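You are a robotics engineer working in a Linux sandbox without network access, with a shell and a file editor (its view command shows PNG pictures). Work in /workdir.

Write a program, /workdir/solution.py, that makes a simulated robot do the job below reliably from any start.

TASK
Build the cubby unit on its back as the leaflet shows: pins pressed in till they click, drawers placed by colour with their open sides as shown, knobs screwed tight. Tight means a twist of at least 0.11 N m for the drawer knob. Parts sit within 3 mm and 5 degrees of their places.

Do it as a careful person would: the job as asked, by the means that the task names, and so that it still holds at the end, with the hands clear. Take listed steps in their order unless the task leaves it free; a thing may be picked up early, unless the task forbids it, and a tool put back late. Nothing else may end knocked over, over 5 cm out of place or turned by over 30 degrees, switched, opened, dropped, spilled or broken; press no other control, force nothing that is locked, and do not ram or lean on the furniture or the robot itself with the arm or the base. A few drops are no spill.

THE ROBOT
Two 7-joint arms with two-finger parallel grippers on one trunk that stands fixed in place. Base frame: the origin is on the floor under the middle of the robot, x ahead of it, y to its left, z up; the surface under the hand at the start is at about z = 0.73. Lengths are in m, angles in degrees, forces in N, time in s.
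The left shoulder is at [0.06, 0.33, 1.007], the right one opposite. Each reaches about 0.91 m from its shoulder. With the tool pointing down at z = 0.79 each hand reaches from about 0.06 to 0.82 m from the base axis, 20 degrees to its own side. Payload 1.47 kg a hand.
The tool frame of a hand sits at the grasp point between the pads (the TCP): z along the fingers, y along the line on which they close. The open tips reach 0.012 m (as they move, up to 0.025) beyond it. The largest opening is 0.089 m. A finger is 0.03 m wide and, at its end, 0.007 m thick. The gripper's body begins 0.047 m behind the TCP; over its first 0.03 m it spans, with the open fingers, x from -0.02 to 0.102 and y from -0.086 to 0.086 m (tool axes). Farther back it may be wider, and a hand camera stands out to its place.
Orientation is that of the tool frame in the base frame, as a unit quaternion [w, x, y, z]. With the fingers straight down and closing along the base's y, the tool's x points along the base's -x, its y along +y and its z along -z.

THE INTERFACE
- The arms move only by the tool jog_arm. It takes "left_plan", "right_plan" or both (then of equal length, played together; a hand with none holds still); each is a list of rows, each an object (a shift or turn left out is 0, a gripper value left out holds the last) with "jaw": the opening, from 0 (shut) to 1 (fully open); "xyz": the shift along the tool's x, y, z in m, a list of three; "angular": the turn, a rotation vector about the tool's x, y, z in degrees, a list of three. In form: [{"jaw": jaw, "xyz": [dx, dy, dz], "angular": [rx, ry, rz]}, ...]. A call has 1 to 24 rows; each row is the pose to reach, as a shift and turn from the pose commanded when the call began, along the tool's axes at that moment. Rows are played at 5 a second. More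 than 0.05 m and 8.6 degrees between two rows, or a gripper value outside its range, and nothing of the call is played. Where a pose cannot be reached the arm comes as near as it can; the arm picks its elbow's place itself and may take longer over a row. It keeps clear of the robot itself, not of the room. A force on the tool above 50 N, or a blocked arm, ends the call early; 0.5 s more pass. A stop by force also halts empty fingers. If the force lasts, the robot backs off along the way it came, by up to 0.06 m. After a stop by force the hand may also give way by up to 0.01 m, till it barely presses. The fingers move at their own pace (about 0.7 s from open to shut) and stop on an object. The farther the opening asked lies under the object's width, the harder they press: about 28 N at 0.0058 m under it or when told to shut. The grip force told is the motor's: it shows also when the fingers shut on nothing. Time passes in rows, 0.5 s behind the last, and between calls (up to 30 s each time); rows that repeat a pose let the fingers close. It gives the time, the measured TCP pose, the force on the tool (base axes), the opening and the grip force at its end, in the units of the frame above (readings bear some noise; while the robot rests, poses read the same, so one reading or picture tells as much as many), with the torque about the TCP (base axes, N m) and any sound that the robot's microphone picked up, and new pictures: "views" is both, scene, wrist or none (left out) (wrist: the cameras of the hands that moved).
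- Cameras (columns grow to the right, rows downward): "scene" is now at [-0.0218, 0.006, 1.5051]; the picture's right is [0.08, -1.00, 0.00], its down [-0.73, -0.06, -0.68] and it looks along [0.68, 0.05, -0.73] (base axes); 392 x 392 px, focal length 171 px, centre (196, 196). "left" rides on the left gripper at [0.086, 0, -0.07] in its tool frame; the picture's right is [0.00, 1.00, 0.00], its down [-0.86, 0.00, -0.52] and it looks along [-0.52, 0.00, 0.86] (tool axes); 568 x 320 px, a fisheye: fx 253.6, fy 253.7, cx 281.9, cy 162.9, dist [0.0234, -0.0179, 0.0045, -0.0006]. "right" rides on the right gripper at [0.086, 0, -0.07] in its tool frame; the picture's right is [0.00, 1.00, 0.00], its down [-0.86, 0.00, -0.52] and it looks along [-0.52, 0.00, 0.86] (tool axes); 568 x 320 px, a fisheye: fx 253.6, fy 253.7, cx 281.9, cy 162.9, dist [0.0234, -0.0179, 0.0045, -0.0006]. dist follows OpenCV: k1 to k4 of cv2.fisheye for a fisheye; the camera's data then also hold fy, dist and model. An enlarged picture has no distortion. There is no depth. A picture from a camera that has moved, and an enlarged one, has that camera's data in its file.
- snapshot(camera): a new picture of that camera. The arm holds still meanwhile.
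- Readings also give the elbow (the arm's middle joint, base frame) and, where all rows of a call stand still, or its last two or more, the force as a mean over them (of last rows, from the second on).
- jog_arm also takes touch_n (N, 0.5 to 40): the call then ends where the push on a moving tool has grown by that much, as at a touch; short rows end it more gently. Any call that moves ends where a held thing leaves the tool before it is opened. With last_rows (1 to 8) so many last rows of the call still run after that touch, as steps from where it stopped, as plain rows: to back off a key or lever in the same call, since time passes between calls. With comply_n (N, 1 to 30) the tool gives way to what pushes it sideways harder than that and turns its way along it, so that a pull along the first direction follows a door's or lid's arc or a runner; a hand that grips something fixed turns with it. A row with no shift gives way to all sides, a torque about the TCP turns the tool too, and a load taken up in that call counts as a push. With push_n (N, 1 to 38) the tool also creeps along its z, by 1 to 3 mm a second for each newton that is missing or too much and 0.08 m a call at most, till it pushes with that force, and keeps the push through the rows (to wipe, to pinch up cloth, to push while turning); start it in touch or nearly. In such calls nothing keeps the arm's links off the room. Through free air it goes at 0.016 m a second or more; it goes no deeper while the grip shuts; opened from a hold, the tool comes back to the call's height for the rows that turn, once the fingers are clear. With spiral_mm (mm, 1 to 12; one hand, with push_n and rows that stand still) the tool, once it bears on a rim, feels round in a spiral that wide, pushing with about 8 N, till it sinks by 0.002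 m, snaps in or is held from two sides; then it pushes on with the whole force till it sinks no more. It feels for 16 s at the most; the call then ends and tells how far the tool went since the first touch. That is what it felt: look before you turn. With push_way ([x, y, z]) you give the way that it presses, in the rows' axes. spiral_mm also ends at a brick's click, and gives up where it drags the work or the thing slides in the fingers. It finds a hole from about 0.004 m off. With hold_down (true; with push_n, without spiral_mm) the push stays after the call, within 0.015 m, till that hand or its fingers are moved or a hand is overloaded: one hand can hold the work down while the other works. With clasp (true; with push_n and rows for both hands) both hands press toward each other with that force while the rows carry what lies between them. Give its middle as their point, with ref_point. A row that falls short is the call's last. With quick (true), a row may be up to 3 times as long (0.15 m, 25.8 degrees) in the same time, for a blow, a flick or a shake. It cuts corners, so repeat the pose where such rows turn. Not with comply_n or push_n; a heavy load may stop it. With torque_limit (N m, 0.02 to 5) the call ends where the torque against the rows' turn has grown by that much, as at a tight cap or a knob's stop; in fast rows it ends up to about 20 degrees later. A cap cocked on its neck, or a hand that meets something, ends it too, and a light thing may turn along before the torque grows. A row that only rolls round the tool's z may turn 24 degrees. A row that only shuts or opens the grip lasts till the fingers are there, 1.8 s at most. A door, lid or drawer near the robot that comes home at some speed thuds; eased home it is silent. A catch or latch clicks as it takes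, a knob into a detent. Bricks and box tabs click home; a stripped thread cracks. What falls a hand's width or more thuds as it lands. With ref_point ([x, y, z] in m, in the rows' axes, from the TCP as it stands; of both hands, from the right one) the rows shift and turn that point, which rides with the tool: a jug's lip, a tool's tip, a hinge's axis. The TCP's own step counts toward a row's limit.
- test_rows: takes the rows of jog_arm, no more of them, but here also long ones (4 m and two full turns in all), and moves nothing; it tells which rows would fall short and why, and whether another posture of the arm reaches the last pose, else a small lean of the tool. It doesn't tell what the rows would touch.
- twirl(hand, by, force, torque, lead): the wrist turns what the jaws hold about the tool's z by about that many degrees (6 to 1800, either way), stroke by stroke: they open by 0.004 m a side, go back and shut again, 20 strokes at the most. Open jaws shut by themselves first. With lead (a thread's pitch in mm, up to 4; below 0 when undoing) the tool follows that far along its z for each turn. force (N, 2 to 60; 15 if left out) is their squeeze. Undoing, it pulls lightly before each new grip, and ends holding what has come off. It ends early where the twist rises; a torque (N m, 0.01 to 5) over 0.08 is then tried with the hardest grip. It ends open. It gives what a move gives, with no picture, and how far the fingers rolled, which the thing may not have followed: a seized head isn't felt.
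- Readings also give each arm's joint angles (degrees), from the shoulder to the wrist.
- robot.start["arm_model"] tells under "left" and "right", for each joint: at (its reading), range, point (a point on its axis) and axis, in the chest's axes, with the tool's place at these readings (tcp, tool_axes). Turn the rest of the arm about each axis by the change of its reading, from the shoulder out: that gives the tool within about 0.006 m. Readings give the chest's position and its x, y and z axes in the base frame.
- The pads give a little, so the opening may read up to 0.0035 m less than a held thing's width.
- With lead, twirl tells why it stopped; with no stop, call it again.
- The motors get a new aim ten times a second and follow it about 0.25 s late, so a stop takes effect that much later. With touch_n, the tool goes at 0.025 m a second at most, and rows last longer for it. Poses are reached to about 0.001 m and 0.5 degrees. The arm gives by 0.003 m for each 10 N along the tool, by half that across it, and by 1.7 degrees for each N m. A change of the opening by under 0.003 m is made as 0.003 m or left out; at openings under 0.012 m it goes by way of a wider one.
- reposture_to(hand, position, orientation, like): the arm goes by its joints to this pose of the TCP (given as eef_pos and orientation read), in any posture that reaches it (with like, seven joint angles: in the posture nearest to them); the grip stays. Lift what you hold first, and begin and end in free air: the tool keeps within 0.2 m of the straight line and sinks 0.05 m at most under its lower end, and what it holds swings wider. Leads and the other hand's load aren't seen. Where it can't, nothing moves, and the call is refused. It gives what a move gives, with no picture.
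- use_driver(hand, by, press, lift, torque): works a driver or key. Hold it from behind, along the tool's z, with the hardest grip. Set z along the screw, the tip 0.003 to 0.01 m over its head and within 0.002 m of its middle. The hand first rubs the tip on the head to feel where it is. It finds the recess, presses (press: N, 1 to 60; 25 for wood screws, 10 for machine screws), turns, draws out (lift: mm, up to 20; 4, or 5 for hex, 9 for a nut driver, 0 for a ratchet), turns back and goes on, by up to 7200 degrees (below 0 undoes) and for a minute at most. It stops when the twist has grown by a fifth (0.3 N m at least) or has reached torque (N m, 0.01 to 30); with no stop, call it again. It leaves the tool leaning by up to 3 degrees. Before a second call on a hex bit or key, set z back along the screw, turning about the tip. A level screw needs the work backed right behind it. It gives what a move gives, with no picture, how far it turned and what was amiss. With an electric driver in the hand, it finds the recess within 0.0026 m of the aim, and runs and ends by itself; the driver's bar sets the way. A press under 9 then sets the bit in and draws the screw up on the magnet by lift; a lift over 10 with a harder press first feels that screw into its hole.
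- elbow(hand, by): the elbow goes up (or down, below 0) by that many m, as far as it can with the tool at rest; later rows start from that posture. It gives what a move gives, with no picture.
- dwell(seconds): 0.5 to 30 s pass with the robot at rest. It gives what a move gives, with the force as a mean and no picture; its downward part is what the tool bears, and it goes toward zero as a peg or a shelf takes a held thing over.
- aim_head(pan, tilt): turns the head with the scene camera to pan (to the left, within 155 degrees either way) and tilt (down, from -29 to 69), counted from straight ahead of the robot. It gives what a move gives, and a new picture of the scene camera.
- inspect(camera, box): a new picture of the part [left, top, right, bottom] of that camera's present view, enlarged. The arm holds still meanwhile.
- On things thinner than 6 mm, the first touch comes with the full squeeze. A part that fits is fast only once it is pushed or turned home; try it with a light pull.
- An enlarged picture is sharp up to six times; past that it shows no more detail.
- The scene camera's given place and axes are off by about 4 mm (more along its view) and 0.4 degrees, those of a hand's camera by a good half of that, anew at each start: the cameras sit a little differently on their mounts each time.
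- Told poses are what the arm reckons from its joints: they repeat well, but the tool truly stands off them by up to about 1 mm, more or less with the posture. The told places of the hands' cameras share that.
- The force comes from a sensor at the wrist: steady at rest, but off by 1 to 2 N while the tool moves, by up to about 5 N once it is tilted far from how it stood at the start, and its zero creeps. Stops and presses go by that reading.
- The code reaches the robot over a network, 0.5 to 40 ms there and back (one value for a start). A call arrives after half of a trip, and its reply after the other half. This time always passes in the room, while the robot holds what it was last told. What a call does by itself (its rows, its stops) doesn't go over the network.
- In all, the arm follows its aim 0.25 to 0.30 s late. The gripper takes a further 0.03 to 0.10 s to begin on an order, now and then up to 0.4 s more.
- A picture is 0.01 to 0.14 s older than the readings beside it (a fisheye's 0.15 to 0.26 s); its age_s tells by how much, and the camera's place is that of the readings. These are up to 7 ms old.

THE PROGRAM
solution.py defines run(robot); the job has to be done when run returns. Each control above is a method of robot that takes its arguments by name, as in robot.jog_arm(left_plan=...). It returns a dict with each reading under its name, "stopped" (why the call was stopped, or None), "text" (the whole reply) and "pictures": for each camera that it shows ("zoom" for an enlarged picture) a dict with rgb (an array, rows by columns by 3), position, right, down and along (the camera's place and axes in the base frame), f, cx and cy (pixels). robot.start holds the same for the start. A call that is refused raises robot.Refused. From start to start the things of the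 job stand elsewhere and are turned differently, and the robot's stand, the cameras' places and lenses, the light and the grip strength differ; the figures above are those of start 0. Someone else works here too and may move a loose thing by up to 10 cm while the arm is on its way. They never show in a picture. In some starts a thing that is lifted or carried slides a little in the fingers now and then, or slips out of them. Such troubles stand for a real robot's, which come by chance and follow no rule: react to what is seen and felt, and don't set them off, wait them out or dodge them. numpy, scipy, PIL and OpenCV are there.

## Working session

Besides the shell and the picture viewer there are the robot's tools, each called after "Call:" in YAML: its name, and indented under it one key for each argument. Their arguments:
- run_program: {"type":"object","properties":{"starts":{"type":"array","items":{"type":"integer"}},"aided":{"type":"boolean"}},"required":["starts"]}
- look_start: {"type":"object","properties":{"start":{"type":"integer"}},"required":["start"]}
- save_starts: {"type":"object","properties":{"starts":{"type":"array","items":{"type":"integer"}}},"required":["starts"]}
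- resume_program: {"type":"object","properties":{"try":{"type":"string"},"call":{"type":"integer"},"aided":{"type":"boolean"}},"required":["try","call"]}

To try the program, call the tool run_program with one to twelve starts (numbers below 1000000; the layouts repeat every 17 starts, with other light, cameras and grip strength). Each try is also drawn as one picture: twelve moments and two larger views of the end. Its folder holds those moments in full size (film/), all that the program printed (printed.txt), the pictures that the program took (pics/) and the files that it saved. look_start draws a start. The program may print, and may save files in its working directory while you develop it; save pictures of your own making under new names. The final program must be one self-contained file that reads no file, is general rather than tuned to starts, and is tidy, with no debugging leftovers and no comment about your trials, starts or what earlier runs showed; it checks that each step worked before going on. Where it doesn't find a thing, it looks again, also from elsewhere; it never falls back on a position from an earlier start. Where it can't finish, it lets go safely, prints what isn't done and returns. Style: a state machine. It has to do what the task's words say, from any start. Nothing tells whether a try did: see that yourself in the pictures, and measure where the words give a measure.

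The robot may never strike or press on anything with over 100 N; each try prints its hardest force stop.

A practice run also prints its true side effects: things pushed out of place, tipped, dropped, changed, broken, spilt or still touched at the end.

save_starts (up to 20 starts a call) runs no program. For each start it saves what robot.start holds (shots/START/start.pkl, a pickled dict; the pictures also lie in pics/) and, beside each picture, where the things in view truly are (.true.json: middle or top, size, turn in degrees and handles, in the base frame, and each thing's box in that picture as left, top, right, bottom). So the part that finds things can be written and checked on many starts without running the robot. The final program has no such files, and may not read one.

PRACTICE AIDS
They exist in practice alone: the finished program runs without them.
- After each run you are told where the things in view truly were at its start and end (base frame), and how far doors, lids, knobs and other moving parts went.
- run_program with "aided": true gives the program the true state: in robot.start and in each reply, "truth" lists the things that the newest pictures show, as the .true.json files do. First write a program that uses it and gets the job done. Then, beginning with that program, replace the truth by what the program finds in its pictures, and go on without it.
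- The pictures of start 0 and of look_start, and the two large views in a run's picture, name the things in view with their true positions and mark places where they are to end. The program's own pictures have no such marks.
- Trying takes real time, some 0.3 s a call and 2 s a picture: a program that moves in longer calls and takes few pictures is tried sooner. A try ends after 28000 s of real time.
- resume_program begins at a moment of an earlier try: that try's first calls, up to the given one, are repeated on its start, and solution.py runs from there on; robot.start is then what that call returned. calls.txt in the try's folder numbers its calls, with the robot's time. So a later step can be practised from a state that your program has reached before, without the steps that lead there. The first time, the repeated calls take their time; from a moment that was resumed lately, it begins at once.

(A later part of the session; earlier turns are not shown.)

```bash
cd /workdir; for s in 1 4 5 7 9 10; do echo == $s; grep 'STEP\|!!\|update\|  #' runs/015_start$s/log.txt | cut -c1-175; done
```

```text
== 1
   0.0    #1 test_rows {} left hand would fall short: row 7, 8 (row 7: the arm would meet the robot's body; short by 0.017 m and 87.0 degrees; another posture of the arm reach
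   5.0    #3 reposture_to {'like': [61.0, -22.8, -22.3, 119.4, -8.6, 81.9, -0.3112134396332067]}  [] tcp [ 299.9  500.  1157.6] w88.8
   6.2    #6 test_rows {} right hand would fall short: row 7, 8 (row 7: the arm would meet the robot's body; short by 0.011 m and 88.0 degrees; another posture of the arm reac
  11.3    #8 reposture_to {'like': [72.9, -47.1, -39.4, 123.9, -27.8, 95.2, -0.3112134396332067]}  [] tcp [ 299.6  500.  1079.4] w88.8
  12.5    #14 test_rows {} left hand would fall short: row 6, 7 (row 6: joint 7 at its end (1 is at the shoulder); short by 0.013 m and 34.0 degrees; another posture of the ar
  17.2    #16 reposture_to {'like': [61.0, -22.8, -22.3, 119.4, -8.6, 81.9, -105.9246722506544]}  [] tcp [-58.6 -30.1 299.1] w88.8
  38.5    #35 test_rows {} left hand would fall short: row 6, 7 (row 6: the arm would meet the robot's body; short by 0.033 m and 84.0 degrees; another posture of the arm reac
  43.6    #37 reposture_to {'like': [61.0, -22.8, -22.3, 119.4, -8.6, 81.9, -0.3112134396332067]}  [] tcp [-236.9  543.6  326.1] w88.8
  44.6    #40 test_rows {} right hand would fall short: row 6, 7 (row 6: joint 7 at its end (1 is at the shoulder); short by 0.01 m and 31.0 degrees; another posture of the ar
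  48.8    #42 reposture_to {'like': [72.9, -47.1, -39.4, 123.9, -27.8, 95.2, -105.09386613850995]}  [] tcp [-53.6  37.3 300. ] w88.8
  85.6   update [15, 16, 17, 18] [-130. -290.   20.] y-0 t0.0 cpu 10 missing {'side panel': 2, 'shelf board': 3, 'divider': 3, 'blue drawer': 1, 'red drawer': 1}
 110.7   update [19, 20, 21, 22] [  90. -290.   20.] y-0 t0.0 cpu 4 missing {'side panel': 2, 'shelf board': 3, 'divider': 3}
 130.0   update [23, 24, 25, 26] [-30. 290.  20.] y-0 t0.0 cpu 3 missing {'divider': 3}
 130.0    #98 test_rows {} right hand would fall short: row 6, 7 (row 6: joint 7 at its end (1 is at the shoulder); short by 0.008 m and 27.0 degrees; another posture of the a
 137.5    #100 reposture_to {'like': [72.9, -47.1, -39.4, 123.9, -27.8, 95.2, -97.9693545912051]}  [] tcp [-154.3   37.1  319.9] w88.8
 149.0   update [27, 28, 29, 30] [-100.    0.   20.] y-0 t0.0 cpu 1 missing {}
 149.0 STEP 0 side panel left [-88.8 270.2  66. ] y90 t0.0 lean 15 roll -84 g [ 5.4  0.  -4.9] w12 FIT 1.2 cpu 0.2
 173.2    #129 jog_arm {'push_n': 10, 'spiral_mm': 4} stopped in row 4 (left hand): it sank and bears again, or is held from two sides [] tcp [ -8.2 -98.   64. ] w12.0
 176.1 STEP 1 side panel left [-149.   270.2   66. ] y90 t0.0 lean 0 roll -72 g [ 0.   0.  -4.1] w12 FIT 0.0 cpu 0.0
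 196.4 STEP 2 shelf board left [ 91.  299.9  58. ] y90 t0.0 lean 0 roll -82 g [ 0.   0.  -4.1] w12 FIT 0.5 cpu 0.2
 207.0    #165 test_rows {} left hand would fall short: row 3, 4, 5 (row 3: joint 1 at its end (1 is at the shoulder); short by 0.02 m and 0.0 degrees; another posture of the 
 208.2 !! FIT: reposture_to was refused: it found no way there; nothing moved
 209.0    #170 test_rows {} left hand would fall short: row 6, 7, 8 (row 6: joint 1 at its end (1 is at the shoulder); short by 0.026 m and 125.0 degrees; another posture of t
 209.9 !! FIT: reposture_to was refused: it found no way there; nothing moved
 210.7    #175 test_rows {} left hand would fall short: row 3, 4, 5 (row 3: joint 1 at its end (1 is at the shoulder); short by 0.02 m and 0.0 degrees; another posture of the 
 211.6 !! FIT: reposture_to was refused: it found no way there; nothing moved
 212.4    #180 test_rows {} left hand would fall short: row 6, 7, 8 (row 6: joint 1 at its end (1 is at the shoulder); short by 0.028 m and 134.0 degrees; another posture of t
 213.3 !! FIT: reposture_to was refused: it found no way there; nothing moved
 222.5    #184 jog_arm {'touch_n': 4} stopped in row 16 (left hand): touch [] tcp [ 91.5 302.2  53.3] w12.0
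 230.2 !! Not done: shelf board, shelf board, shelf board, locking pin, locking pin, locking pin, locking pin, divider, divider, divider, green drawer, blue drawer, yellow dra
== 4
   0.0    #1 test_rows {} left hand would fall short: row 7, 8 (row 7: the arm would meet the robot's body; short by 0.019 m and 87.0 degrees; another posture of the arm reach
   4.9    #3 reposture_to {'like': [26.5, -5.9, 2.8, 115.7, 0.3, 70.1, -0.3112134396332067]}  [] tcp [ 299.6  499.9 1094.2] w88.8
   5.9    #6 test_rows {} right hand would fall short: row 7, 8 (row 7: the arm would meet the robot's body; short by 0.014 m and 88.0 degrees; another posture of the arm reac
  11.0    #8 reposture_to {'like': [78.5, -35.6, -46.5, 125.1, -25.4, 82.0, -0.3112134396332067]}  [] tcp [ 300.9  499.7 1079.9] w88.8
  11.9    #14 test_rows {} left hand would fall short: row 6, 7 (row 6: joint 7 at its end (1 is at the shoulder); short by 0.012 m and 32.0 degrees; another posture of the ar
  16.4    #16 reposture_to {'like': [26.5, -5.9, 2.8, 115.7, 0.3, 70.1, -105.46538290948267]}  [] tcp [-56.6 -32.7 299.7] w88.8
  37.7    #35 test_rows {} left hand would fall short: row 6, 7 (row 6: the arm would meet the robot's body; short by 0.031 m and 85.0 degrees; another posture of the arm reac
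  43.8    #37 reposture_to {'like': [26.5, -5.9, 2.8, 115.7, 0.3, 70.1, -0.3112134396332067]}  [] tcp [-230.7  500.6  325.1] w88.8
  45.5    #40 test_rows {} right hand would fall short: row 6, 7 (row 6: joint 7 at its end (1 is at the shoulder); short by 0.011 m and 33.0 degrees; another posture of the a
  49.8    #42 reposture_to {'like': [78.5, -35.6, -46.5, 125.1, -25.4, 82.0, -105.5122821158011]}  [] tcp [-56.2  34.1 299.6] w88.8
  85.9   update [15, 16, 17, 18] [-130. -290.   20.] y-0 t0.0 cpu 8 missing {'side panel': 2, 'shelf board': 3, 'divider': 3, 'red drawer': 1}
 109.4   update [19, 20, 21, 22] [  90. -290.   20.] y-0 t0.0 cpu 3 missing {'side panel': 2, 'shelf board': 3, 'divider': 3}
 127.7   update [23, 24, 25, 26] [-30. 290.  20.] y-0 t0.0 cpu 4 missing {'divider': 3}
 127.7    #98 test_rows {} right hand would fall short: row 6, 7 (row 6: joint 7 at its end (1 is at the shoulder); short by 0.01 m and 29.0 degrees; another posture of the ar
 135.6    #100 reposture_to {'like': [78.5, -35.6, -46.5, 125.1, -25.4, 82.0, -98.7201197625206]}  [] tcp [-156.1   32.5  319.8] w88.8
 147.1   update [27, 28, 29, 30] [-100.    0.   20.] y-0 t0.0 cpu 1 missing {}
 147.1 STEP 0 side panel left [-148.5  270.3   66. ] y90 t0.0 lean 0 roll -79 g [ 0.   0.  -4.1] w12 FIT 0.4 cpu 0.2
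 167.6    #128 jog_arm {'touch_n': 12} stopped in row 4 (left hand): touch [] tcp [   0.  -102.3   74. ] w12.0
 172.9    #129 jog_arm {'push_n': 10, 'spiral_mm': 4} stopped in row 4 (left hand): it sank and bears again, or is held from two sides [] tcp [ -2.4 -99.1  66. ] w12.0
 176.2 STEP 1 side panel left [-87.8 270.4  66. ] y90 t0.0 lean 0 roll -81 g [ 0.   0.  -4.1] w12 FIT 0.0 cpu 0.0
 193.6    #150 jog_arm {'touch_n': 12} stopped in row 4 (left hand): touch [] tcp [ 0.3 98.4 73.4] w12.0
 199.1    #151 jog_arm {'push_n': 10, 'spiral_mm': 4} stopped in row 4 (left hand): it sank and bears again, or is held from two sides [] tcp [ -0.1 100.9  65.3] w12.0
 202.8 STEP 2 shelf board left [ 32.1 300.6  58. ] y90 t0.0 lean 0 roll -86 g [ 0.   0.  -4.1] w12 FIT 0.0 cpu 0.2
 224.1 STEP 3 shelf board left [ 91.9 300.5  58. ] y-90 t0.0 lean 0 roll 93 g [ 0.   0.  -4.1] w12 FIT 0.0 cpu 0.0
 224.1    #177 test_rows {} left hand would fall short: row 6, 7, 8 (row 6: joint 7 at its end (1 is at the shoulder); short by 0.009 m and 50.0 degrees; another posture of th
 229.1    #179 reposture_to {'like': [26.5, -5.9, 2.8, 115.7, 0.3, 70.1, 93.43211511854639]}  [] tcp [ 92.  300.9 208.8] w19.2
 237.8    #190 test_rows {} left hand would fall short: row 6, 7, 8 (row 6: joint 7 at its end (1 is at the shoulder); short by 0.017 m and 88.0 degrees; another posture of th
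 242.5    #192 reposture_to {'like': [26.5, -5.9, 2.8, 115.7, 0.3, 70.1, -55.695761078010094]}  [] tcp [ -0.4  -5.3 235.7] w12.0
 251.7 STEP 4 shelf board left [-27.8 300.7  58. ] y-90 t0.0 lean 0 roll 94 g [ 0.   0.  -4.1] w12 FIT 0.0 cpu 0.0
 251.7    #203 test_rows {} left hand would fall short: row 6, 7, 8 (row 6: joint 7 at its end (1 is at the shoulder); short by 0.008 m and 37.0 degrees; another posture of th
 256.7    #205 reposture_to {'like': [26.5, -5.9, 2.8, 115.7, 0.3, 70.1, 94.33719298403315]}  [] tcp [-27.9 301.3 209.2] w19.2
 264.8    #216 test_rows {} left hand would fall short: row 6, 7, 8 (row 6: joint 7 at its end (1 is at the shoulder); short by 0.016 m and 86.0 degrees; another posture of th
 269.7    #218 reposture_to {'like': [26.5, -5.9, 2.8, 115.7, 0.3, 70.1, -52.742744338037]}  [] tcp [-64.1  -1.1 250.1] w12.0
 275.8    #224 jog_arm {'touch_n': 12} stopped in row 14 (left hand): touch [] tcp [-63.8  -0.3  93.5] w12.0
 294.5    #225 jog_arm {'push_n': 10, 'spiral_mm': 4}  [] tcp [-63.7   2.2  70.2] w12.0
 298.2 !! FIT: the left hand did not get there: None
 311.2   update [59, 60, 61, 62] [-64.9   3.   20. ] y-0 t0.0 cpu 1 missing {}
 319.2    #243 jog_arm {'touch_n': 28} stopped in row 14 (right hand): touch [] tcp [-63.9  -0.1  94.6] w0.0
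 321.1 STEP 5 locking pin right [-215.6 -355.3   36. ] y-0 t0.0 lean 15 roll 81 g [-2.7 -4.7 14.3] w16 FIT 1.1 cpu 0.9
 355.1    #270 jog_arm {'touch_n': 28} stopped in row 18 (left hand): touch ['heard: snap'] tcp [ 66.2 100.2 106.9] w0.0
 357.0 STEP 6 locking pin right [-236.4 -225.1   24. ] y-0 t0.0 lean 0 roll -83 g [0. 0. 9.] w16 FIT 1.0 cpu 0.7
 385.7    #297 jog_arm {'touch_n': 28} stopped in row 18 (right hand): touch ['heard: snap'] tcp [  64.6 -100.5  106.8] w0.0
 387.6 STEP 7 locking pin right [-202.7 -247.2   36. ] y-0 t0.0 lean 0 roll -16 g [0. 0. 9.] w16 FIT 1.4 cpu 0.6
 404.0    #317 jog_arm {'touch_n': 7} stopped in row 6 (right hand): touch [] tcp [-60.1 101.9 126.6] w16.0
 406.8    #319 jog_arm {'touch_n': 7} stopped in row 6 (right hand): touch [] tcp [-58.8 101.9 126.8] w16.0
 418.9    #326 jog_arm {'touch_n': 28} stopped in row 18 (right hand): touch ['heard: snap'] tcp [-60.7 102.1 106.8] w0.0
 420.8 STEP 8 locking pin right [-197.7 -311.2   36. ] y-0 t0.0 lean 0 roll -3 g [0. 0. 9.] w16 FIT 1.1 cpu 0.6
 446.6    #351 jog_arm {'touch_n': 28} stopped in row 18 (right hand): touch ['heard: snap'] tcp [-62.6 -97.4 106.7] w0.0
 448.5 STEP 9 divider left [-160.4   95.8   66. ] y-89 t0.0 lean 0 roll -52 g [ 0.   0.  -4.1] w12 FIT 0.0 cpu 0.1
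 473.0    #373 jog_arm {'touch_n': 10} stopped in row 18 (left hand): touch [] tcp [ 32.7 -35.7  74.7] w12.0
 487.9    #374 jog_arm {'push_n': 10, 'spiral_mm': 4} stopped in row 4 (left hand): it sank and bears again, or is held from two sides [] tcp [ 32.  -35.   65.7] w12.0
 491.2 STEP 10 divider right [-160.   -94.2   66. ] y90 t0.0 lean 0 roll 54 g [ 0.   0.  -4.1] w12 FIT 0.0 cpu 0.1
 513.4    #397 jog_arm {'touch_n': 10} stopped in row 7 (right hand): touch [] tcp [ 32.4  33.4 133.8] w12.0
 529.9    #398 jog_arm {'push_n': 10, 'spiral_mm': 4} stopped in row 4 (right hand): it sank and bears again, or is held from two sides [] tcp [ 34.6  41.9 125.6] w12.0
 531.2    #399 jog_arm {'touch_n': 10} stopped in row 4 (right hand): touch [] tcp [ 37.1  41.6 122.5] w12.0
 538.9    #400 jog_arm {'push_n': 10, 'spiral_mm': 4} stopped in row 4 (right hand): it sank and bears again, or is held from two sides [] tcp [ 46.1  40.7 112.2] w12.0
 540.0    #401 jog_arm {'touch_n': 10} stopped in row 3 (right hand): touch [] tcp [ 46.6  40.8 112.2] w12.0
 540.0 !! FIT: the divider does not go in
 547.5    #409 jog_arm {'touch_n': 10} stopped in row 8 (right hand): touch [] tcp [ 34.6  33.1 128.8] w12.0
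 553.9    #410 jog_arm {'push_n': 10, 'spiral_mm': 4} stopped in row 4 (right hand): it sank and bears again, or is held from two sides [] tcp [ 47.   32.5 110.2] w12.0
 555.1    #411 jog_arm {'touch_n': 10} stopped in row 3 (right hand): touch [] tcp [ 47.4  32.5 110. ] w12.0
 572.2    #412 jog_arm {'push_n': 10, 'spiral_mm': 4}  [] tcp [ 47.7  34.3 108.7] w12.0
 573.4    #413 jog_arm {'touch_n': 10} stopped in row 3 (right hand): touch [] tcp [ 47.7  34.1 108.2] w12.0
 573.4 !! FIT: the divider does not go in
 581.3    #421 jog_arm {'touch_n': 10} stopped in row 10 (right hand): touch [] tcp [ 35.7  33.2 118.8] w12.0
 585.0    #422 jog_arm {'push_n': 10, 'spiral_mm': 4} stopped in row 4 (right hand): it sank and bears again, or is held from two sides [] tcp [ 44.   32.3 106.5] w12.0
 586.1    #423 jog_arm {'touch_n': 10} stopped in row 3 (right hand): touch [] tcp [ 44.4  32.4 106.5] w12.0
 592.1    #424 jog_arm {'push_n': 10, 'spiral_mm': 4} stopped in row 4 (right hand): it sank and bears again, or is held from two sides [] tcp [ 43.4  29.  106.6] w12.0
 593.2    #425 jog_arm {'touch_n': 10} stopped in row 3 (right hand): touch [] tcp [ 43.6  29.1 106.5] w12.0
 593.2 !! FIT: the divider does not go in
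 594.2    #426 jog_arm {'touch_n': 4} stopped in row 2 (right hand): touch [] tcp [ 43.5  29.2 106.5] w12.0
 600.6 !! Not done: divider, divider, green drawer, blue drawer, yellow drawer, red drawer, knob, knob, knob, knob.
== 5
   0.0    #1 test_rows {} left hand would fall short: row 7, 8 (row 7: the arm would meet the robot's body; short by 0.014 m and 88.0 degrees; another posture of the arm reach
   5.3    #3 reposture_to {'like': [37.7, -21.5, -15.5, 122.6, -5.7, 78.2, -0.27940675106060553]}  [] tcp [ 299.9  499.7 1136.7] w88.8
   6.5    #6 test_rows {} right hand would fall short: row 7, 8 (row 7: the arm would meet the robot's body; short by 0.015 m and 88.0 degrees; another posture of the arm reac
  11.8    #8 reposture_to {'like': [82.3, -28.2, -47.4, 115.8, -20.5, 84.4, -0.3429951339332433]}  [] tcp [ 299.7  500.  1080.6] w88.8
  13.1    #14 test_rows {} left hand would fall short: row 6, 7 (row 6: joint 7 at its end (1 is at the shoulder); short by 0.008 m and 25.0 degrees; another posture of the ar
  17.7    #16 reposture_to {'like': [37.7, -21.5, -15.5, 122.6, -5.7, 78.2, -104.0377383696833]}  [] tcp [-55.2 -35.7 299.6] w88.8
  39.5    #35 test_rows {} left hand would fall short: row 6, 7 (row 6: the arm would meet the robot's body; short by 0.028 m and 86.0 degrees; another posture of the arm reac
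  44.4    #37 reposture_to {'like': [37.7, -21.5, -15.5, 122.6, -5.7, 78.2, -0.27940675106060553]}  [] tcp [-191.3  443.   325.5] w88.8
  45.4    #40 test_rows {} right hand would fall short: row 6, 7 (row 6: joint 7 at its end (1 is at the shoulder); short by 0.012 m and 31.0 degrees; another posture of the a
  49.9    #42 reposture_to {'like': [82.3, -28.2, -47.4, 115.8, -20.5, 84.4, -105.39067962533329]}  [] tcp [-60.8  25.2 299.6] w88.8
  86.4   update [15, 16, 17, 18] [-130. -290.   20.] y-0 t0.0 cpu 8 missing {'side panel': 2, 'shelf board': 3, 'divider': 3, 'blue drawer': 1, 'red drawer': 1}
 109.9   update [19, 20, 21, 22] [  90. -290.   20.] y-0 t0.0 cpu 5 missing {'side panel': 2, 'shelf board': 3, 'divider': 3}
< truncated lines 119-172 >
...  0.  -4.1] w12 FIT 0.4 cpu 0.2
 168.8 STEP 1 side panel left [-90.3 269.7  66. ] y90 t0.0 lean 0 roll -79 g [ 0.   0.  -4.1] w12 FIT 0.0 cpu 0.0
 189.5 STEP 2 shelf board left [ 89.3 299.6  58. ] y-90 t0.0 lean 0 roll 94 g [ 0.   0.  -4.1] w12 FIT 0.0 cpu 0.2
 214.8 STEP 3 shelf board left [ 29.3 299.6  58. ] y90 t0.0 lean 0 roll -86 g [ 0.   0.  -4.1] w12 FIT 0.0 cpu 0.0
 231.3    #189 jog_arm {'touch_n': 12} stopped in row 9 (left hand): touch [] tcp [  1.  -6. 111.] w12.1
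 248.4    #190 jog_arm {'push_n': 10, 'spiral_mm': 4}  [] tcp [ -0.5  -2.  110. ] w12.9
 249.6    #191 jog_arm {'touch_n': 12} stopped in row 3 (left hand): touch [] tcp [ -0.4  -2.5 110. ] w12.5
 263.8    #192 jog_arm {'push_n': 10, 'spiral_mm': 4} stopped in row 4 (left hand): it sank and bears again, or is held from two sides [] tcp [-1.4  1.7 90.6] w12.1
 265.1    #193 jog_arm {'touch_n': 12} stopped in row 4 (left hand): touch [] tcp [-0.1  1.1 87.4] w12.1
 265.1 !! FIT: the shelf board does not go in
 273.6    #201 jog_arm {'touch_n': 12} stopped in row 8 (left hand): touch [] tcp [ -0.7  -5.3 117.2] w12.1
 280.0    #202 jog_arm {'push_n': 10, 'spiral_mm': 4} stopped in row 4 (left hand): it sank and bears again, or is held from two sides [] tcp [ -1.   -7.3 109.6] w12.1
 281.1    #203 jog_arm {'touch_n': 12} stopped in row 3 (left hand): touch [] tcp [ -0.8  -7.9 109.7] w12.1
 298.3    #204 jog_arm {'push_n': 10, 'spiral_mm': 4}  [] tcp [ -1.4  -9.5 108.5] w12.1
 299.5    #205 jog_arm {'touch_n': 12} stopped in row 4 (left hand): touch [] tcp [ -1.1  -9.  108.1] w12.1
 299.5 !! FIT: the shelf board does not go in
 311.1 STEP 4 shelf board left [-30.2 299.9  58. ] y90 t0.0 lean 0 roll -85 g [ 0.   0.  -4.1] w12 FIT 0.0 cpu 0.0
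 331.6 STEP 5 locking pin right [-202.7 -274.2   36. ] y0 t0.0 lean 15 roll -13 g [ 5.4 -0.  14.3] w16 FIT 1.1 cpu 0.9
 353.5    #255 jog_arm {'touch_n': 7} stopped in row 7 (right hand): touch [] tcp [ 68.3  93.9 132. ] w16.0
 356.4    #257 jog_arm {'touch_n': 7} stopped in row 6 (right hand): touch [] tcp [ 69.7  94.1 131.9] w16.0
 359.4    #259 jog_arm {'touch_n': 7} stopped in row 6 (right hand): touch [] tcp [ 69.3  95.1 131.9] w16.0
 371.4    #266 jog_arm {'touch_n': 28}  ['heard: snap'] tcp [ 65.7 100.1 106.4] w0.0
 372.1 !! FASTEN: the right hand did not get there: None
 394.0   update [71, 72, 73, 74] [ 64.7 100.5  20. ] y0 t0.0 cpu 1 missing {}
 402.6    #287 jog_arm {'touch_n': 28} stopped in row 19 (left hand): touch [] tcp [ 65.2  99.9 106.6] w0.0
 404.5 STEP 6 locking pin right [-159.6 -161.1   36. ] y0 t0.0 lean 0 roll 52 g [0. 0. 9.] w16 FIT 0.9 cpu 0.7
 436.3    #314 jog_arm {'touch_n': 28} stopped in row 18 (right hand): touch ['heard: snap'] tcp [  64.2 -100.7  106.4] w0.0
 438.2 STEP 7 locking pin right [-234.7 -311.1   24. ] y0 t0.0 lean 15 roll -5 g [ 5.4 -0.  14.3] w16 FIT 1.1 cpu 0.6
 464.7    #339 jog_arm {'touch_n': 28} stopped in row 18 (right hand): touch ['heard: snap'] tcp [-63.5 100.8 106.5] w0.0
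 466.8 STEP 8 locking pin right [-208.  -237.8   -1.2] y-3 t70.4 lean 10 roll -26 g [-18.2   0.    4.5] w16 FIT 6.3 cpu 1.7
 478.4    #354 test_rows {} right hand would fall short: row 3 (row 3: the arm would meet the robot's body; short by 0.01 m and 4.0 degrees; another posture of the arm reaches
 479.8 !! FIT: reposture_to was refused: it found no way there; nothing moved
 489.8    #358 jog_arm {'touch_n': 4} stopped in row 21 (right hand): touch [] tcp [-212.7 -237.7   17.8] w15.6
 495.1 !! Not done: locking pin, divider, divider, divider, green drawer, blue drawer, yellow drawer, red drawer, knob, knob, knob, knob.
== 9
   0.0    #1 test_rows {} left hand would fall short: row 7, 8 (row 7: the arm would meet the robot's body; short by 0.021 m and 87.0 degrees; another posture of the arm reach
   4.8    #3 reposture_to {'like': [29.1, -0.2, 4.4, 107.1, 0.0, 72.9, -0.33837317260679356]}  [] tcp [ 300.   499.8 1108.1] w88.9
  10.5    #11 test_rows {} left hand would fall short: row 6, 7 (row 6: joint 7 at its end (1 is at the shoulder); short by 0.014 m and 33.0 degrees; another posture of the ar
  14.8    #13 reposture_to {'like': [29.1, -0.2, 4.4, 107.1, 0.0, 72.9, -105.80892680599214]}  [] tcp [-61.7 -22.5 300.2] w88.9
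  35.9    #32 test_rows {} left hand would fall short: row 6, 7 (row 6: the arm would meet the robot's body; short by 0.034 m and 84.0 degrees; another posture of the arm reac
  40.5    #34 reposture_to {'like': [29.1, -0.2, 4.4, 107.1, 0.0, 72.9, -0.33837317260679356]}  [] tcp [-186.9  597.6  325.8] w88.9
  83.2   update [15, 16, 17, 18] [-130. -290.   20.] y-0 t0.0 cpu 8 missing {'side panel': 2, 'shelf board': 3, 'divider': 3, 'blue drawer': 1, 'red drawer': 1}
 106.1   update [19, 20, 21, 22] [  90. -290.   20.] y-0 t0.0 cpu 4 missing {'side panel': 2, 'shelf board': 3, 'divider': 3}
 125.4   update [23, 24, 25, 26] [-30. 290.  20.] y-0 t0.0 cpu 4 missing {'divider': 3}
 145.3   update [27, 28, 29, 30] [-100.    0.   20.] y-0 t0.0 cpu 1 missing {}
 145.3 STEP 0 side panel right [-88.7 270.5  66. ] y90 t0.0 lean 15 roll 39 g [-5.4  0.  -4.9] w12 FIT 0.3 cpu 0.2
 165.1    #121 jog_arm {'touch_n': 12} stopped in row 4 (right hand): touch [] tcp [ -4.1 -99.4  76.4] w11.9
 172.2    #122 jog_arm {'push_n': 10, 'spiral_mm': 4} stopped in row 4 (right hand): it sank and bears again, or is held from two sides [] tcp [ -9.2 -98.7  68.2] w11.9
 173.4    #123 jog_arm {'touch_n': 12} stopped in row 2 (right hand): touch [] tcp [ -9.2 -98.8  68.2] w11.9
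 175.5 STEP 1 side panel left [-148.7  270.6   66. ] y-90 t0.0 lean 0 roll -60 g [ 0.   0.  -4.1] w12 FIT 0.0 cpu 0.0
 196.3    #145 jog_arm {'touch_n': 12} stopped in row 4 (left hand): touch [] tcp [ 0.5 99.1 74.7] w11.9
 201.4    #146 jog_arm {'push_n': 10, 'spiral_mm': 4} stopped in row 4 (left hand): it sank and bears again, or is held from two sides [] tcp [  1.3 101.6  66.4] w11.9
 205.1 STEP 2 shelf board left [ 31.3 300.3  58. ] y-90 t0.0 lean 0 roll 106 g [ 0.   0.  -4.1] w12 FIT 0.5 cpu 0.2
 230.3 STEP 3 shelf board left [-28.7 300.5  58. ] y-90 t0.0 lean 0 roll 108 g [ 0.   0.  -4.1] w12 FIT 0.4 cpu 0.0
 230.3    #173 test_rows {} left hand would fall short: row 6, 7, 8 (row 6: joint 7 at its end (1 is at the shoulder); short by 0.004 m and 22.0 degrees; another posture of th
 235.4    #175 reposture_to {'like': [29.1, -0.2, 4.4, 107.1, 0.0, 72.9, 108.05630930966356]}  [] tcp [-28.7 300.3 208.4] w19.2
 258.7 STEP 4 shelf board left [ 91.3 300.1  58. ] y-90 t0.0 lean 0 roll 104 g [ 0.   0.  -4.1] w12 FIT 0.4 cpu 0.0
 258.7    #197 test_rows {} left hand would fall short: row 6, 7, 8 (row 6: joint 7 at its end (1 is at the shoulder); short by 0.006 m and 36.0 degrees; another posture of th
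 263.6    #199 reposture_to {'like': [29.1, -0.2, 4.4, 107.1, 0.0, 72.9, 104.01985368956605]}  [] tcp [ 91.6 300.2 209. ] w19.2
 286.8 STEP 5 locking pin right [-161.4 -290.9   40.1] y-156 t3.4 lean 3 roll 39 g [0. 0. 9.] w16 FIT 1.0 cpu 0.8
 317.5    #243 jog_arm {'touch_n': 28} stopped in row 18 (right hand): touch ['heard: snap'] tcp [ 64.5  99.1 106. ] w0.0
 319.4 STEP 6 locking pin right [-188.9 -164.9   36. ] y-0 t0.0 lean 0 roll -75 g [0. 0. 9.] w16 FIT 1.0 cpu 0.6
 338.1    #263 jog_arm {'touch_n': 7} stopped in row 6 (right hand): touch [] tcp [  64.7 -103.1  127.2] w15.7
 340.8    #265 jog_arm {'touch_n': 7} stopped in row 6 (right hand): touch [] tcp [  65.6 -103.4  127.1] w15.7
 353.0    #272 jog_arm {'touch_n': 28} stopped in row 19 (right hand): touch ['heard: snap'] tcp [  63.4 -100.2  106.5] w0.0
 354.9 STEP 7 locking pin right [-220.5 -252.8   36. ] y-0 t0.0 lean 0 roll -114 g [0. 0. 9.] w16 FIT 1.0 cpu 0.7
 382.1    #297 jog_arm {'touch_n': 28} stopped in row 19 (right hand): touch ['heard: snap'] tcp [-64.  101.4 106.1] w0.0
 384.0 STEP 8 locking pin right [-193.  -328.7   36. ] y-0 t0.0 lean 0 roll 23 g [ 0.  0. 15.] w16 FIT 0.8 cpu 0.6
 399.7    #317 jog_arm {'touch_n': 7} stopped in row 5 (right hand): touch [] tcp [ -64.7 -100.3  133. ] w16.1
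 402.3    #319 jog_arm {'touch_n': 7} stopped in row 5 (right hand): touch [] tcp [-63.7 -99.8 132.8] w16.1
 404.9    #321 jog_arm {'touch_n': 7} stopped in row 5 (right hand): touch [] tcp [-64.8 -99.2 132.5] w16.1
 407.7    #323 jog_arm {'touch_n': 7} stopped in row 6 (right hand): touch [] tcp [-65.1 -99.4 132. ] w16.1
 410.5    #325 jog_arm {'touch_n': 7} stopped in row 6 (right hand): touch [] tcp [-65.1 -99.9 131.7] w16.1
 413.3    #327 jog_arm {'touch_n': 7} stopped in row 6 (right hand): touch [] tcp [ -64.9 -101.7  131.2] w16.1
 416.2    #329 jog_arm {'touch_n': 7} stopped in row 6 (right hand): touch [] tcp [ -62.9 -101.7  129.1] w15.7
 419.5    #331 jog_arm {'touch_n': 7} stopped in row 8 (right hand): touch [] tcp [ -61.3 -100.9  127.8] w15.7
 422.9    #333 jog_arm {'touch_n': 7} stopped in row 9 (right hand): touch [] tcp [-61.3 -98.5 125.7] w15.7
 434.2    #340 jog_arm {'touch_n': 28} stopped in row 17 (right hand): touch [] tcp [-61.6 -97.9 109.7] w0.0
 436.1 !! FASTEN: the locking pin did not go home
 450.4   update [83, 84, 85, 86] [-61.8 -98.5  20. ] y-0 t0.0 cpu 1 missing {}
 450.4 STEP 8 locking pin right [-57.4 -98.2  81.1] y6 t77.4 lean 17 roll -11 g [-18.2   0.    4.5] w16 FIT 6.3 cpu 1.6
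 479.8    #375 jog_arm {'touch_n': 28} stopped in row 18 (right hand): touch ['heard: snap'] tcp [-65.1 -98.6 106.3] w0.0
 481.7 STEP 9 divider right [-159.4   95.4   66. ] y-89 t0.0 lean 0 roll 41 g [ 0.   0.  -4.1] w12 FIT 0.1 cpu 0.1
 500.2    #395 jog_arm {'touch_n': 10} stopped in row 5 (right hand): touch [] tcp [ 34.4 -33.2 135.3] w11.9
 517.4    #396 jog_arm {'push_n': 10, 'spiral_mm': 4}  [] tcp [ 35.6 -37.8 132.3] w11.9
 518.5    #397 jog_arm {'touch_n': 10} stopped in row 3 (right hand): touch [] tcp [ 35.3 -37.2 131.2] w11.9
 535.6    #398 jog_arm {'push_n': 10, 'spiral_mm': 4}  [] tcp [ 36.6 -35.  129.5] w11.9
 536.7    #399 jog_arm {'touch_n': 10} stopped in row 3 (right hand): touch [] tcp [ 36.2 -34.7 129.3] w11.9
 536.7 !! FIT: the divider does not go in
 543.2    #407 jog_arm {'touch_n': 10} stopped in row 7 (right hand): touch [] tcp [ 34.7 -33.2 129.2] w11.9
 560.4    #408 jog_arm {'push_n': 10, 'spiral_mm': 4}  [] tcp [ 31.3 -38.1 126.9] w11.9
 561.5    #409 jog_arm {'touch_n': 10} stopped in row 3 (right hand): touch [] tcp [ 28.9 -38.3 124.2] w11.9
 571.2    #410 jog_arm {'push_n': 10, 'spiral_mm': 4} stopped in row 4 (right hand): it sank and bears again, or is held from two sides [] tcp [ 21.2 -39.9 111.8] w11.9
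 572.2    #411 jog_arm {'touch_n': 10} stopped in row 3 (right hand): touch [] tcp [ 21.2 -39.6 111.1] w11.9
 572.2 !! FIT: the divider does not go in
 579.6    #419 jog_arm {'touch_n': 10} stopped in row 7 (right hand): touch [] tcp [ 31.9 -33.  127. ] w11.9
 594.2    #420 jog_arm {'push_n': 10, 'spiral_mm': 4} stopped in row 4 (right hand): it sank and bears again, or is held from two sides [] tcp [ 24.3 -40.4 110.9] w11.9
 595.2    #421 jog_arm {'touch_n': 10} stopped in row 3 (right hand): touch [] tcp [ 24.3 -40.4 110.7] w11.9
 612.4    #422 jog_arm {'push_n': 10, 'spiral_mm': 4}  [] tcp [ 25.1 -35.3 108.6] w11.9
 613.5    #423 jog_arm {'touch_n': 10} stopped in row 3 (right hand): touch [] tcp [ 25.6 -35.  107.9] w11.9
 613.5 !! FIT: the divider does not go in
 614.5    #424 jog_arm {'touch_n': 4} stopped in row 2 (right hand): touch [] tcp [ 25.9 -35.  107.2] w11.9
 620.2 !! Not done: divider, divider, divider, green drawer, blue drawer, yellow drawer, red drawer, knob, knob, knob, knob.
== 10
   0.0    #1 test_rows {} left hand would fall short: row 7, 8 (row 7: the arm would meet the robot's body; short by 0.017 m and 88.0 degrees; another posture of the arm reach
   5.1    #3 reposture_to {'like': [39.7, -12.7, -13.6, 121.6, -3.2, 70.8, -0.30657458820402894]}  [] tcp [ 300.4  500.6 1097.6] w88.8
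  10.8    #11 test_rows {} left hand would fall short: row 6, 7 (row 6: joint 7 at its end (1 is at the shoulder); short by 0.016 m and 40.0 degrees; another posture of the ar
  15.3    #13 reposture_to {'like': [39.7, -12.7, -13.6, 121.6, -3.2, 70.8, -106.66671201263615]}  [] tcp [-56.7 -32.8 299.7] w88.8
  36.5    #32 test_rows {} left hand would fall short: row 6, 7 (row 6: the arm would meet the robot's body; short by 0.035 m and 84.0 degrees; another posture of the arm reac
  42.8    #34 reposture_to {'like': [39.7, -12.7, -13.6, 121.6, -3.2, 70.8, -0.30657458820402894]}  [] tcp [-289.5  553.8  326. ] w88.8
  84.8   update [15, 16, 17, 18] [-130. -290.   20.] y-0 t0.0 cpu 10 missing {'side panel': 2, 'shelf board': 3, 'locking pin': 1, 'divider': 3, 'blue drawer': 1, 'red drawer'
 109.8   update [19, 20, 21, 22] [  90. -290.   20.] y-0 t0.0 cpu 5 missing {'side panel': 2, 'shelf board': 3, 'locking pin': 1, 'divider': 3}
 130.3   update [23, 24, 25, 26] [-30. 290.  20.] y-0 t0.0 cpu 4 missing {'locking pin': 1, 'divider': 3}
 150.8   update [27, 28, 29, 30] [-100.    0.   20.] y-0 t0.0 cpu 2 missing {}
 150.8 STEP 0 side panel right [-88.8 269.7  66. ] y90 t0.0 lean 15 roll 43 g [-5.4  0.  -4.9] w12 FIT 0.3 cpu 0.2
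 173.3 STEP 1 side panel left [-149.3  269.7   66. ] y90 t0.0 lean 0 roll -73 g [ 0.   0.  -4.1] w12 FIT 0.0 cpu 0.0
 196.3    #143 jog_arm {'touch_n': 12} stopped in row 4 (left hand): touch [] tcp [ 0.6 99.1 73.4] w12.0
 199.8    #144 jog_arm {'push_n': 10, 'spiral_mm': 4} stopped in row 4 (left hand): it sank and bears again, or is held from two sides [] tcp [ 0.3 98.7 65.6] w12.0
 203.0 STEP 2 shelf board left [ 31.6 300.   58. ] y90 t0.0 lean 15 roll 105 g [-5.4  0.  -4.9] w12 FIT 0.9 cpu 0.2
 228.5 STEP 3 shelf board left [ 91.5 300.2  58. ] y90 t0.0 lean 0 roll -82 g [ 0.   0.  -4.1] w12 FIT 0.0 cpu 0.0
 238.2    #181 test_rows {} left hand would fall short: row 3, 4, 5 (row 3: joint 1 at its end (1 is at the shoulder); short by 0.016 m and 0.0 degrees; another posture of the
 239.3 !! FIT: reposture_to was refused: it found no way there; nothing moved
 240.1    #186 test_rows {} left hand would fall short: row 6, 7, 8 (row 6: joint 1 at its end (1 is at the shoulder); short by 0.033 m and 17.0 degrees; another posture of th
 240.9 !! FIT: reposture_to was refused: it found no way there; nothing moved
 244.9 !! FIT: the left hand did not get there: None
 245.7    #198 test_rows {} left hand would fall short: row 1, 2, 4 (row 1: joint 1 at its end (1 is at the shoulder); short by 0.012 m and 0.0 degrees; another posture of the
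 246.6 !! FIT: the left hand did not get there: None
 251.3    #200 jog_arm {'touch_n': 4} stopped in row 21 (left hand): touch [] tcp [ 0.2  0.7 66.8] w12.0
 253.3    #203 test_rows {} left hand would fall short: row 1 (row 1: joint 1 at its end (1 is at the shoulder); short by 0.037 m and 0.0 degrees; another posture of the arm r
 254.3 !! The hands could not be parked: the left hand did not get there: None
 254.3 !! Not done: shelf board, shelf board, locking pin, locking pin, locking pin, locking pin, divider, divider, divider, green drawer, blue drawer, yellow drawer, red draw
```

```bash
cd /workdir; ls; wc -l parts/*.py dbg.py; cat build.sh; nproc
```

```text
base.py
build.sh
dbg.py
dev.py
ed.py
ex.py
log.txt
m1.py
m2.py
m3.py
m4.py
m5.py
m6.py
m7.py
mont.py
off.py
parts
pics
runs
shots
solution.py
start0
sum1.py
t1.py
t10.py
t2.py
t3.py
t4.py
t5.py
t6.py
t7.py
t8.py
t9.py
tmp
tools.py
vis0.py
  183 parts/00_head.py
  179 parts/10_shapes.py
  207 parts/20_rig.py
  405 parts/30_vision.py
   34 parts/35_eyes.py
  183 parts/40_world.py
  133 parts/45_plan.py
  518 parts/50_job.py
   87 dbg.py
 1929 total
#!/bin/sh
# build.sh final | build.sh STOP_AT
cd /workdir; cat parts/*.py > solution.py
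if [ "$1" != final ]; then cat dbg.py >> solution.py; echo "STOP_AT = ${1:-100}" >> solution.py; fi
python3 -c "import solution"
2
```

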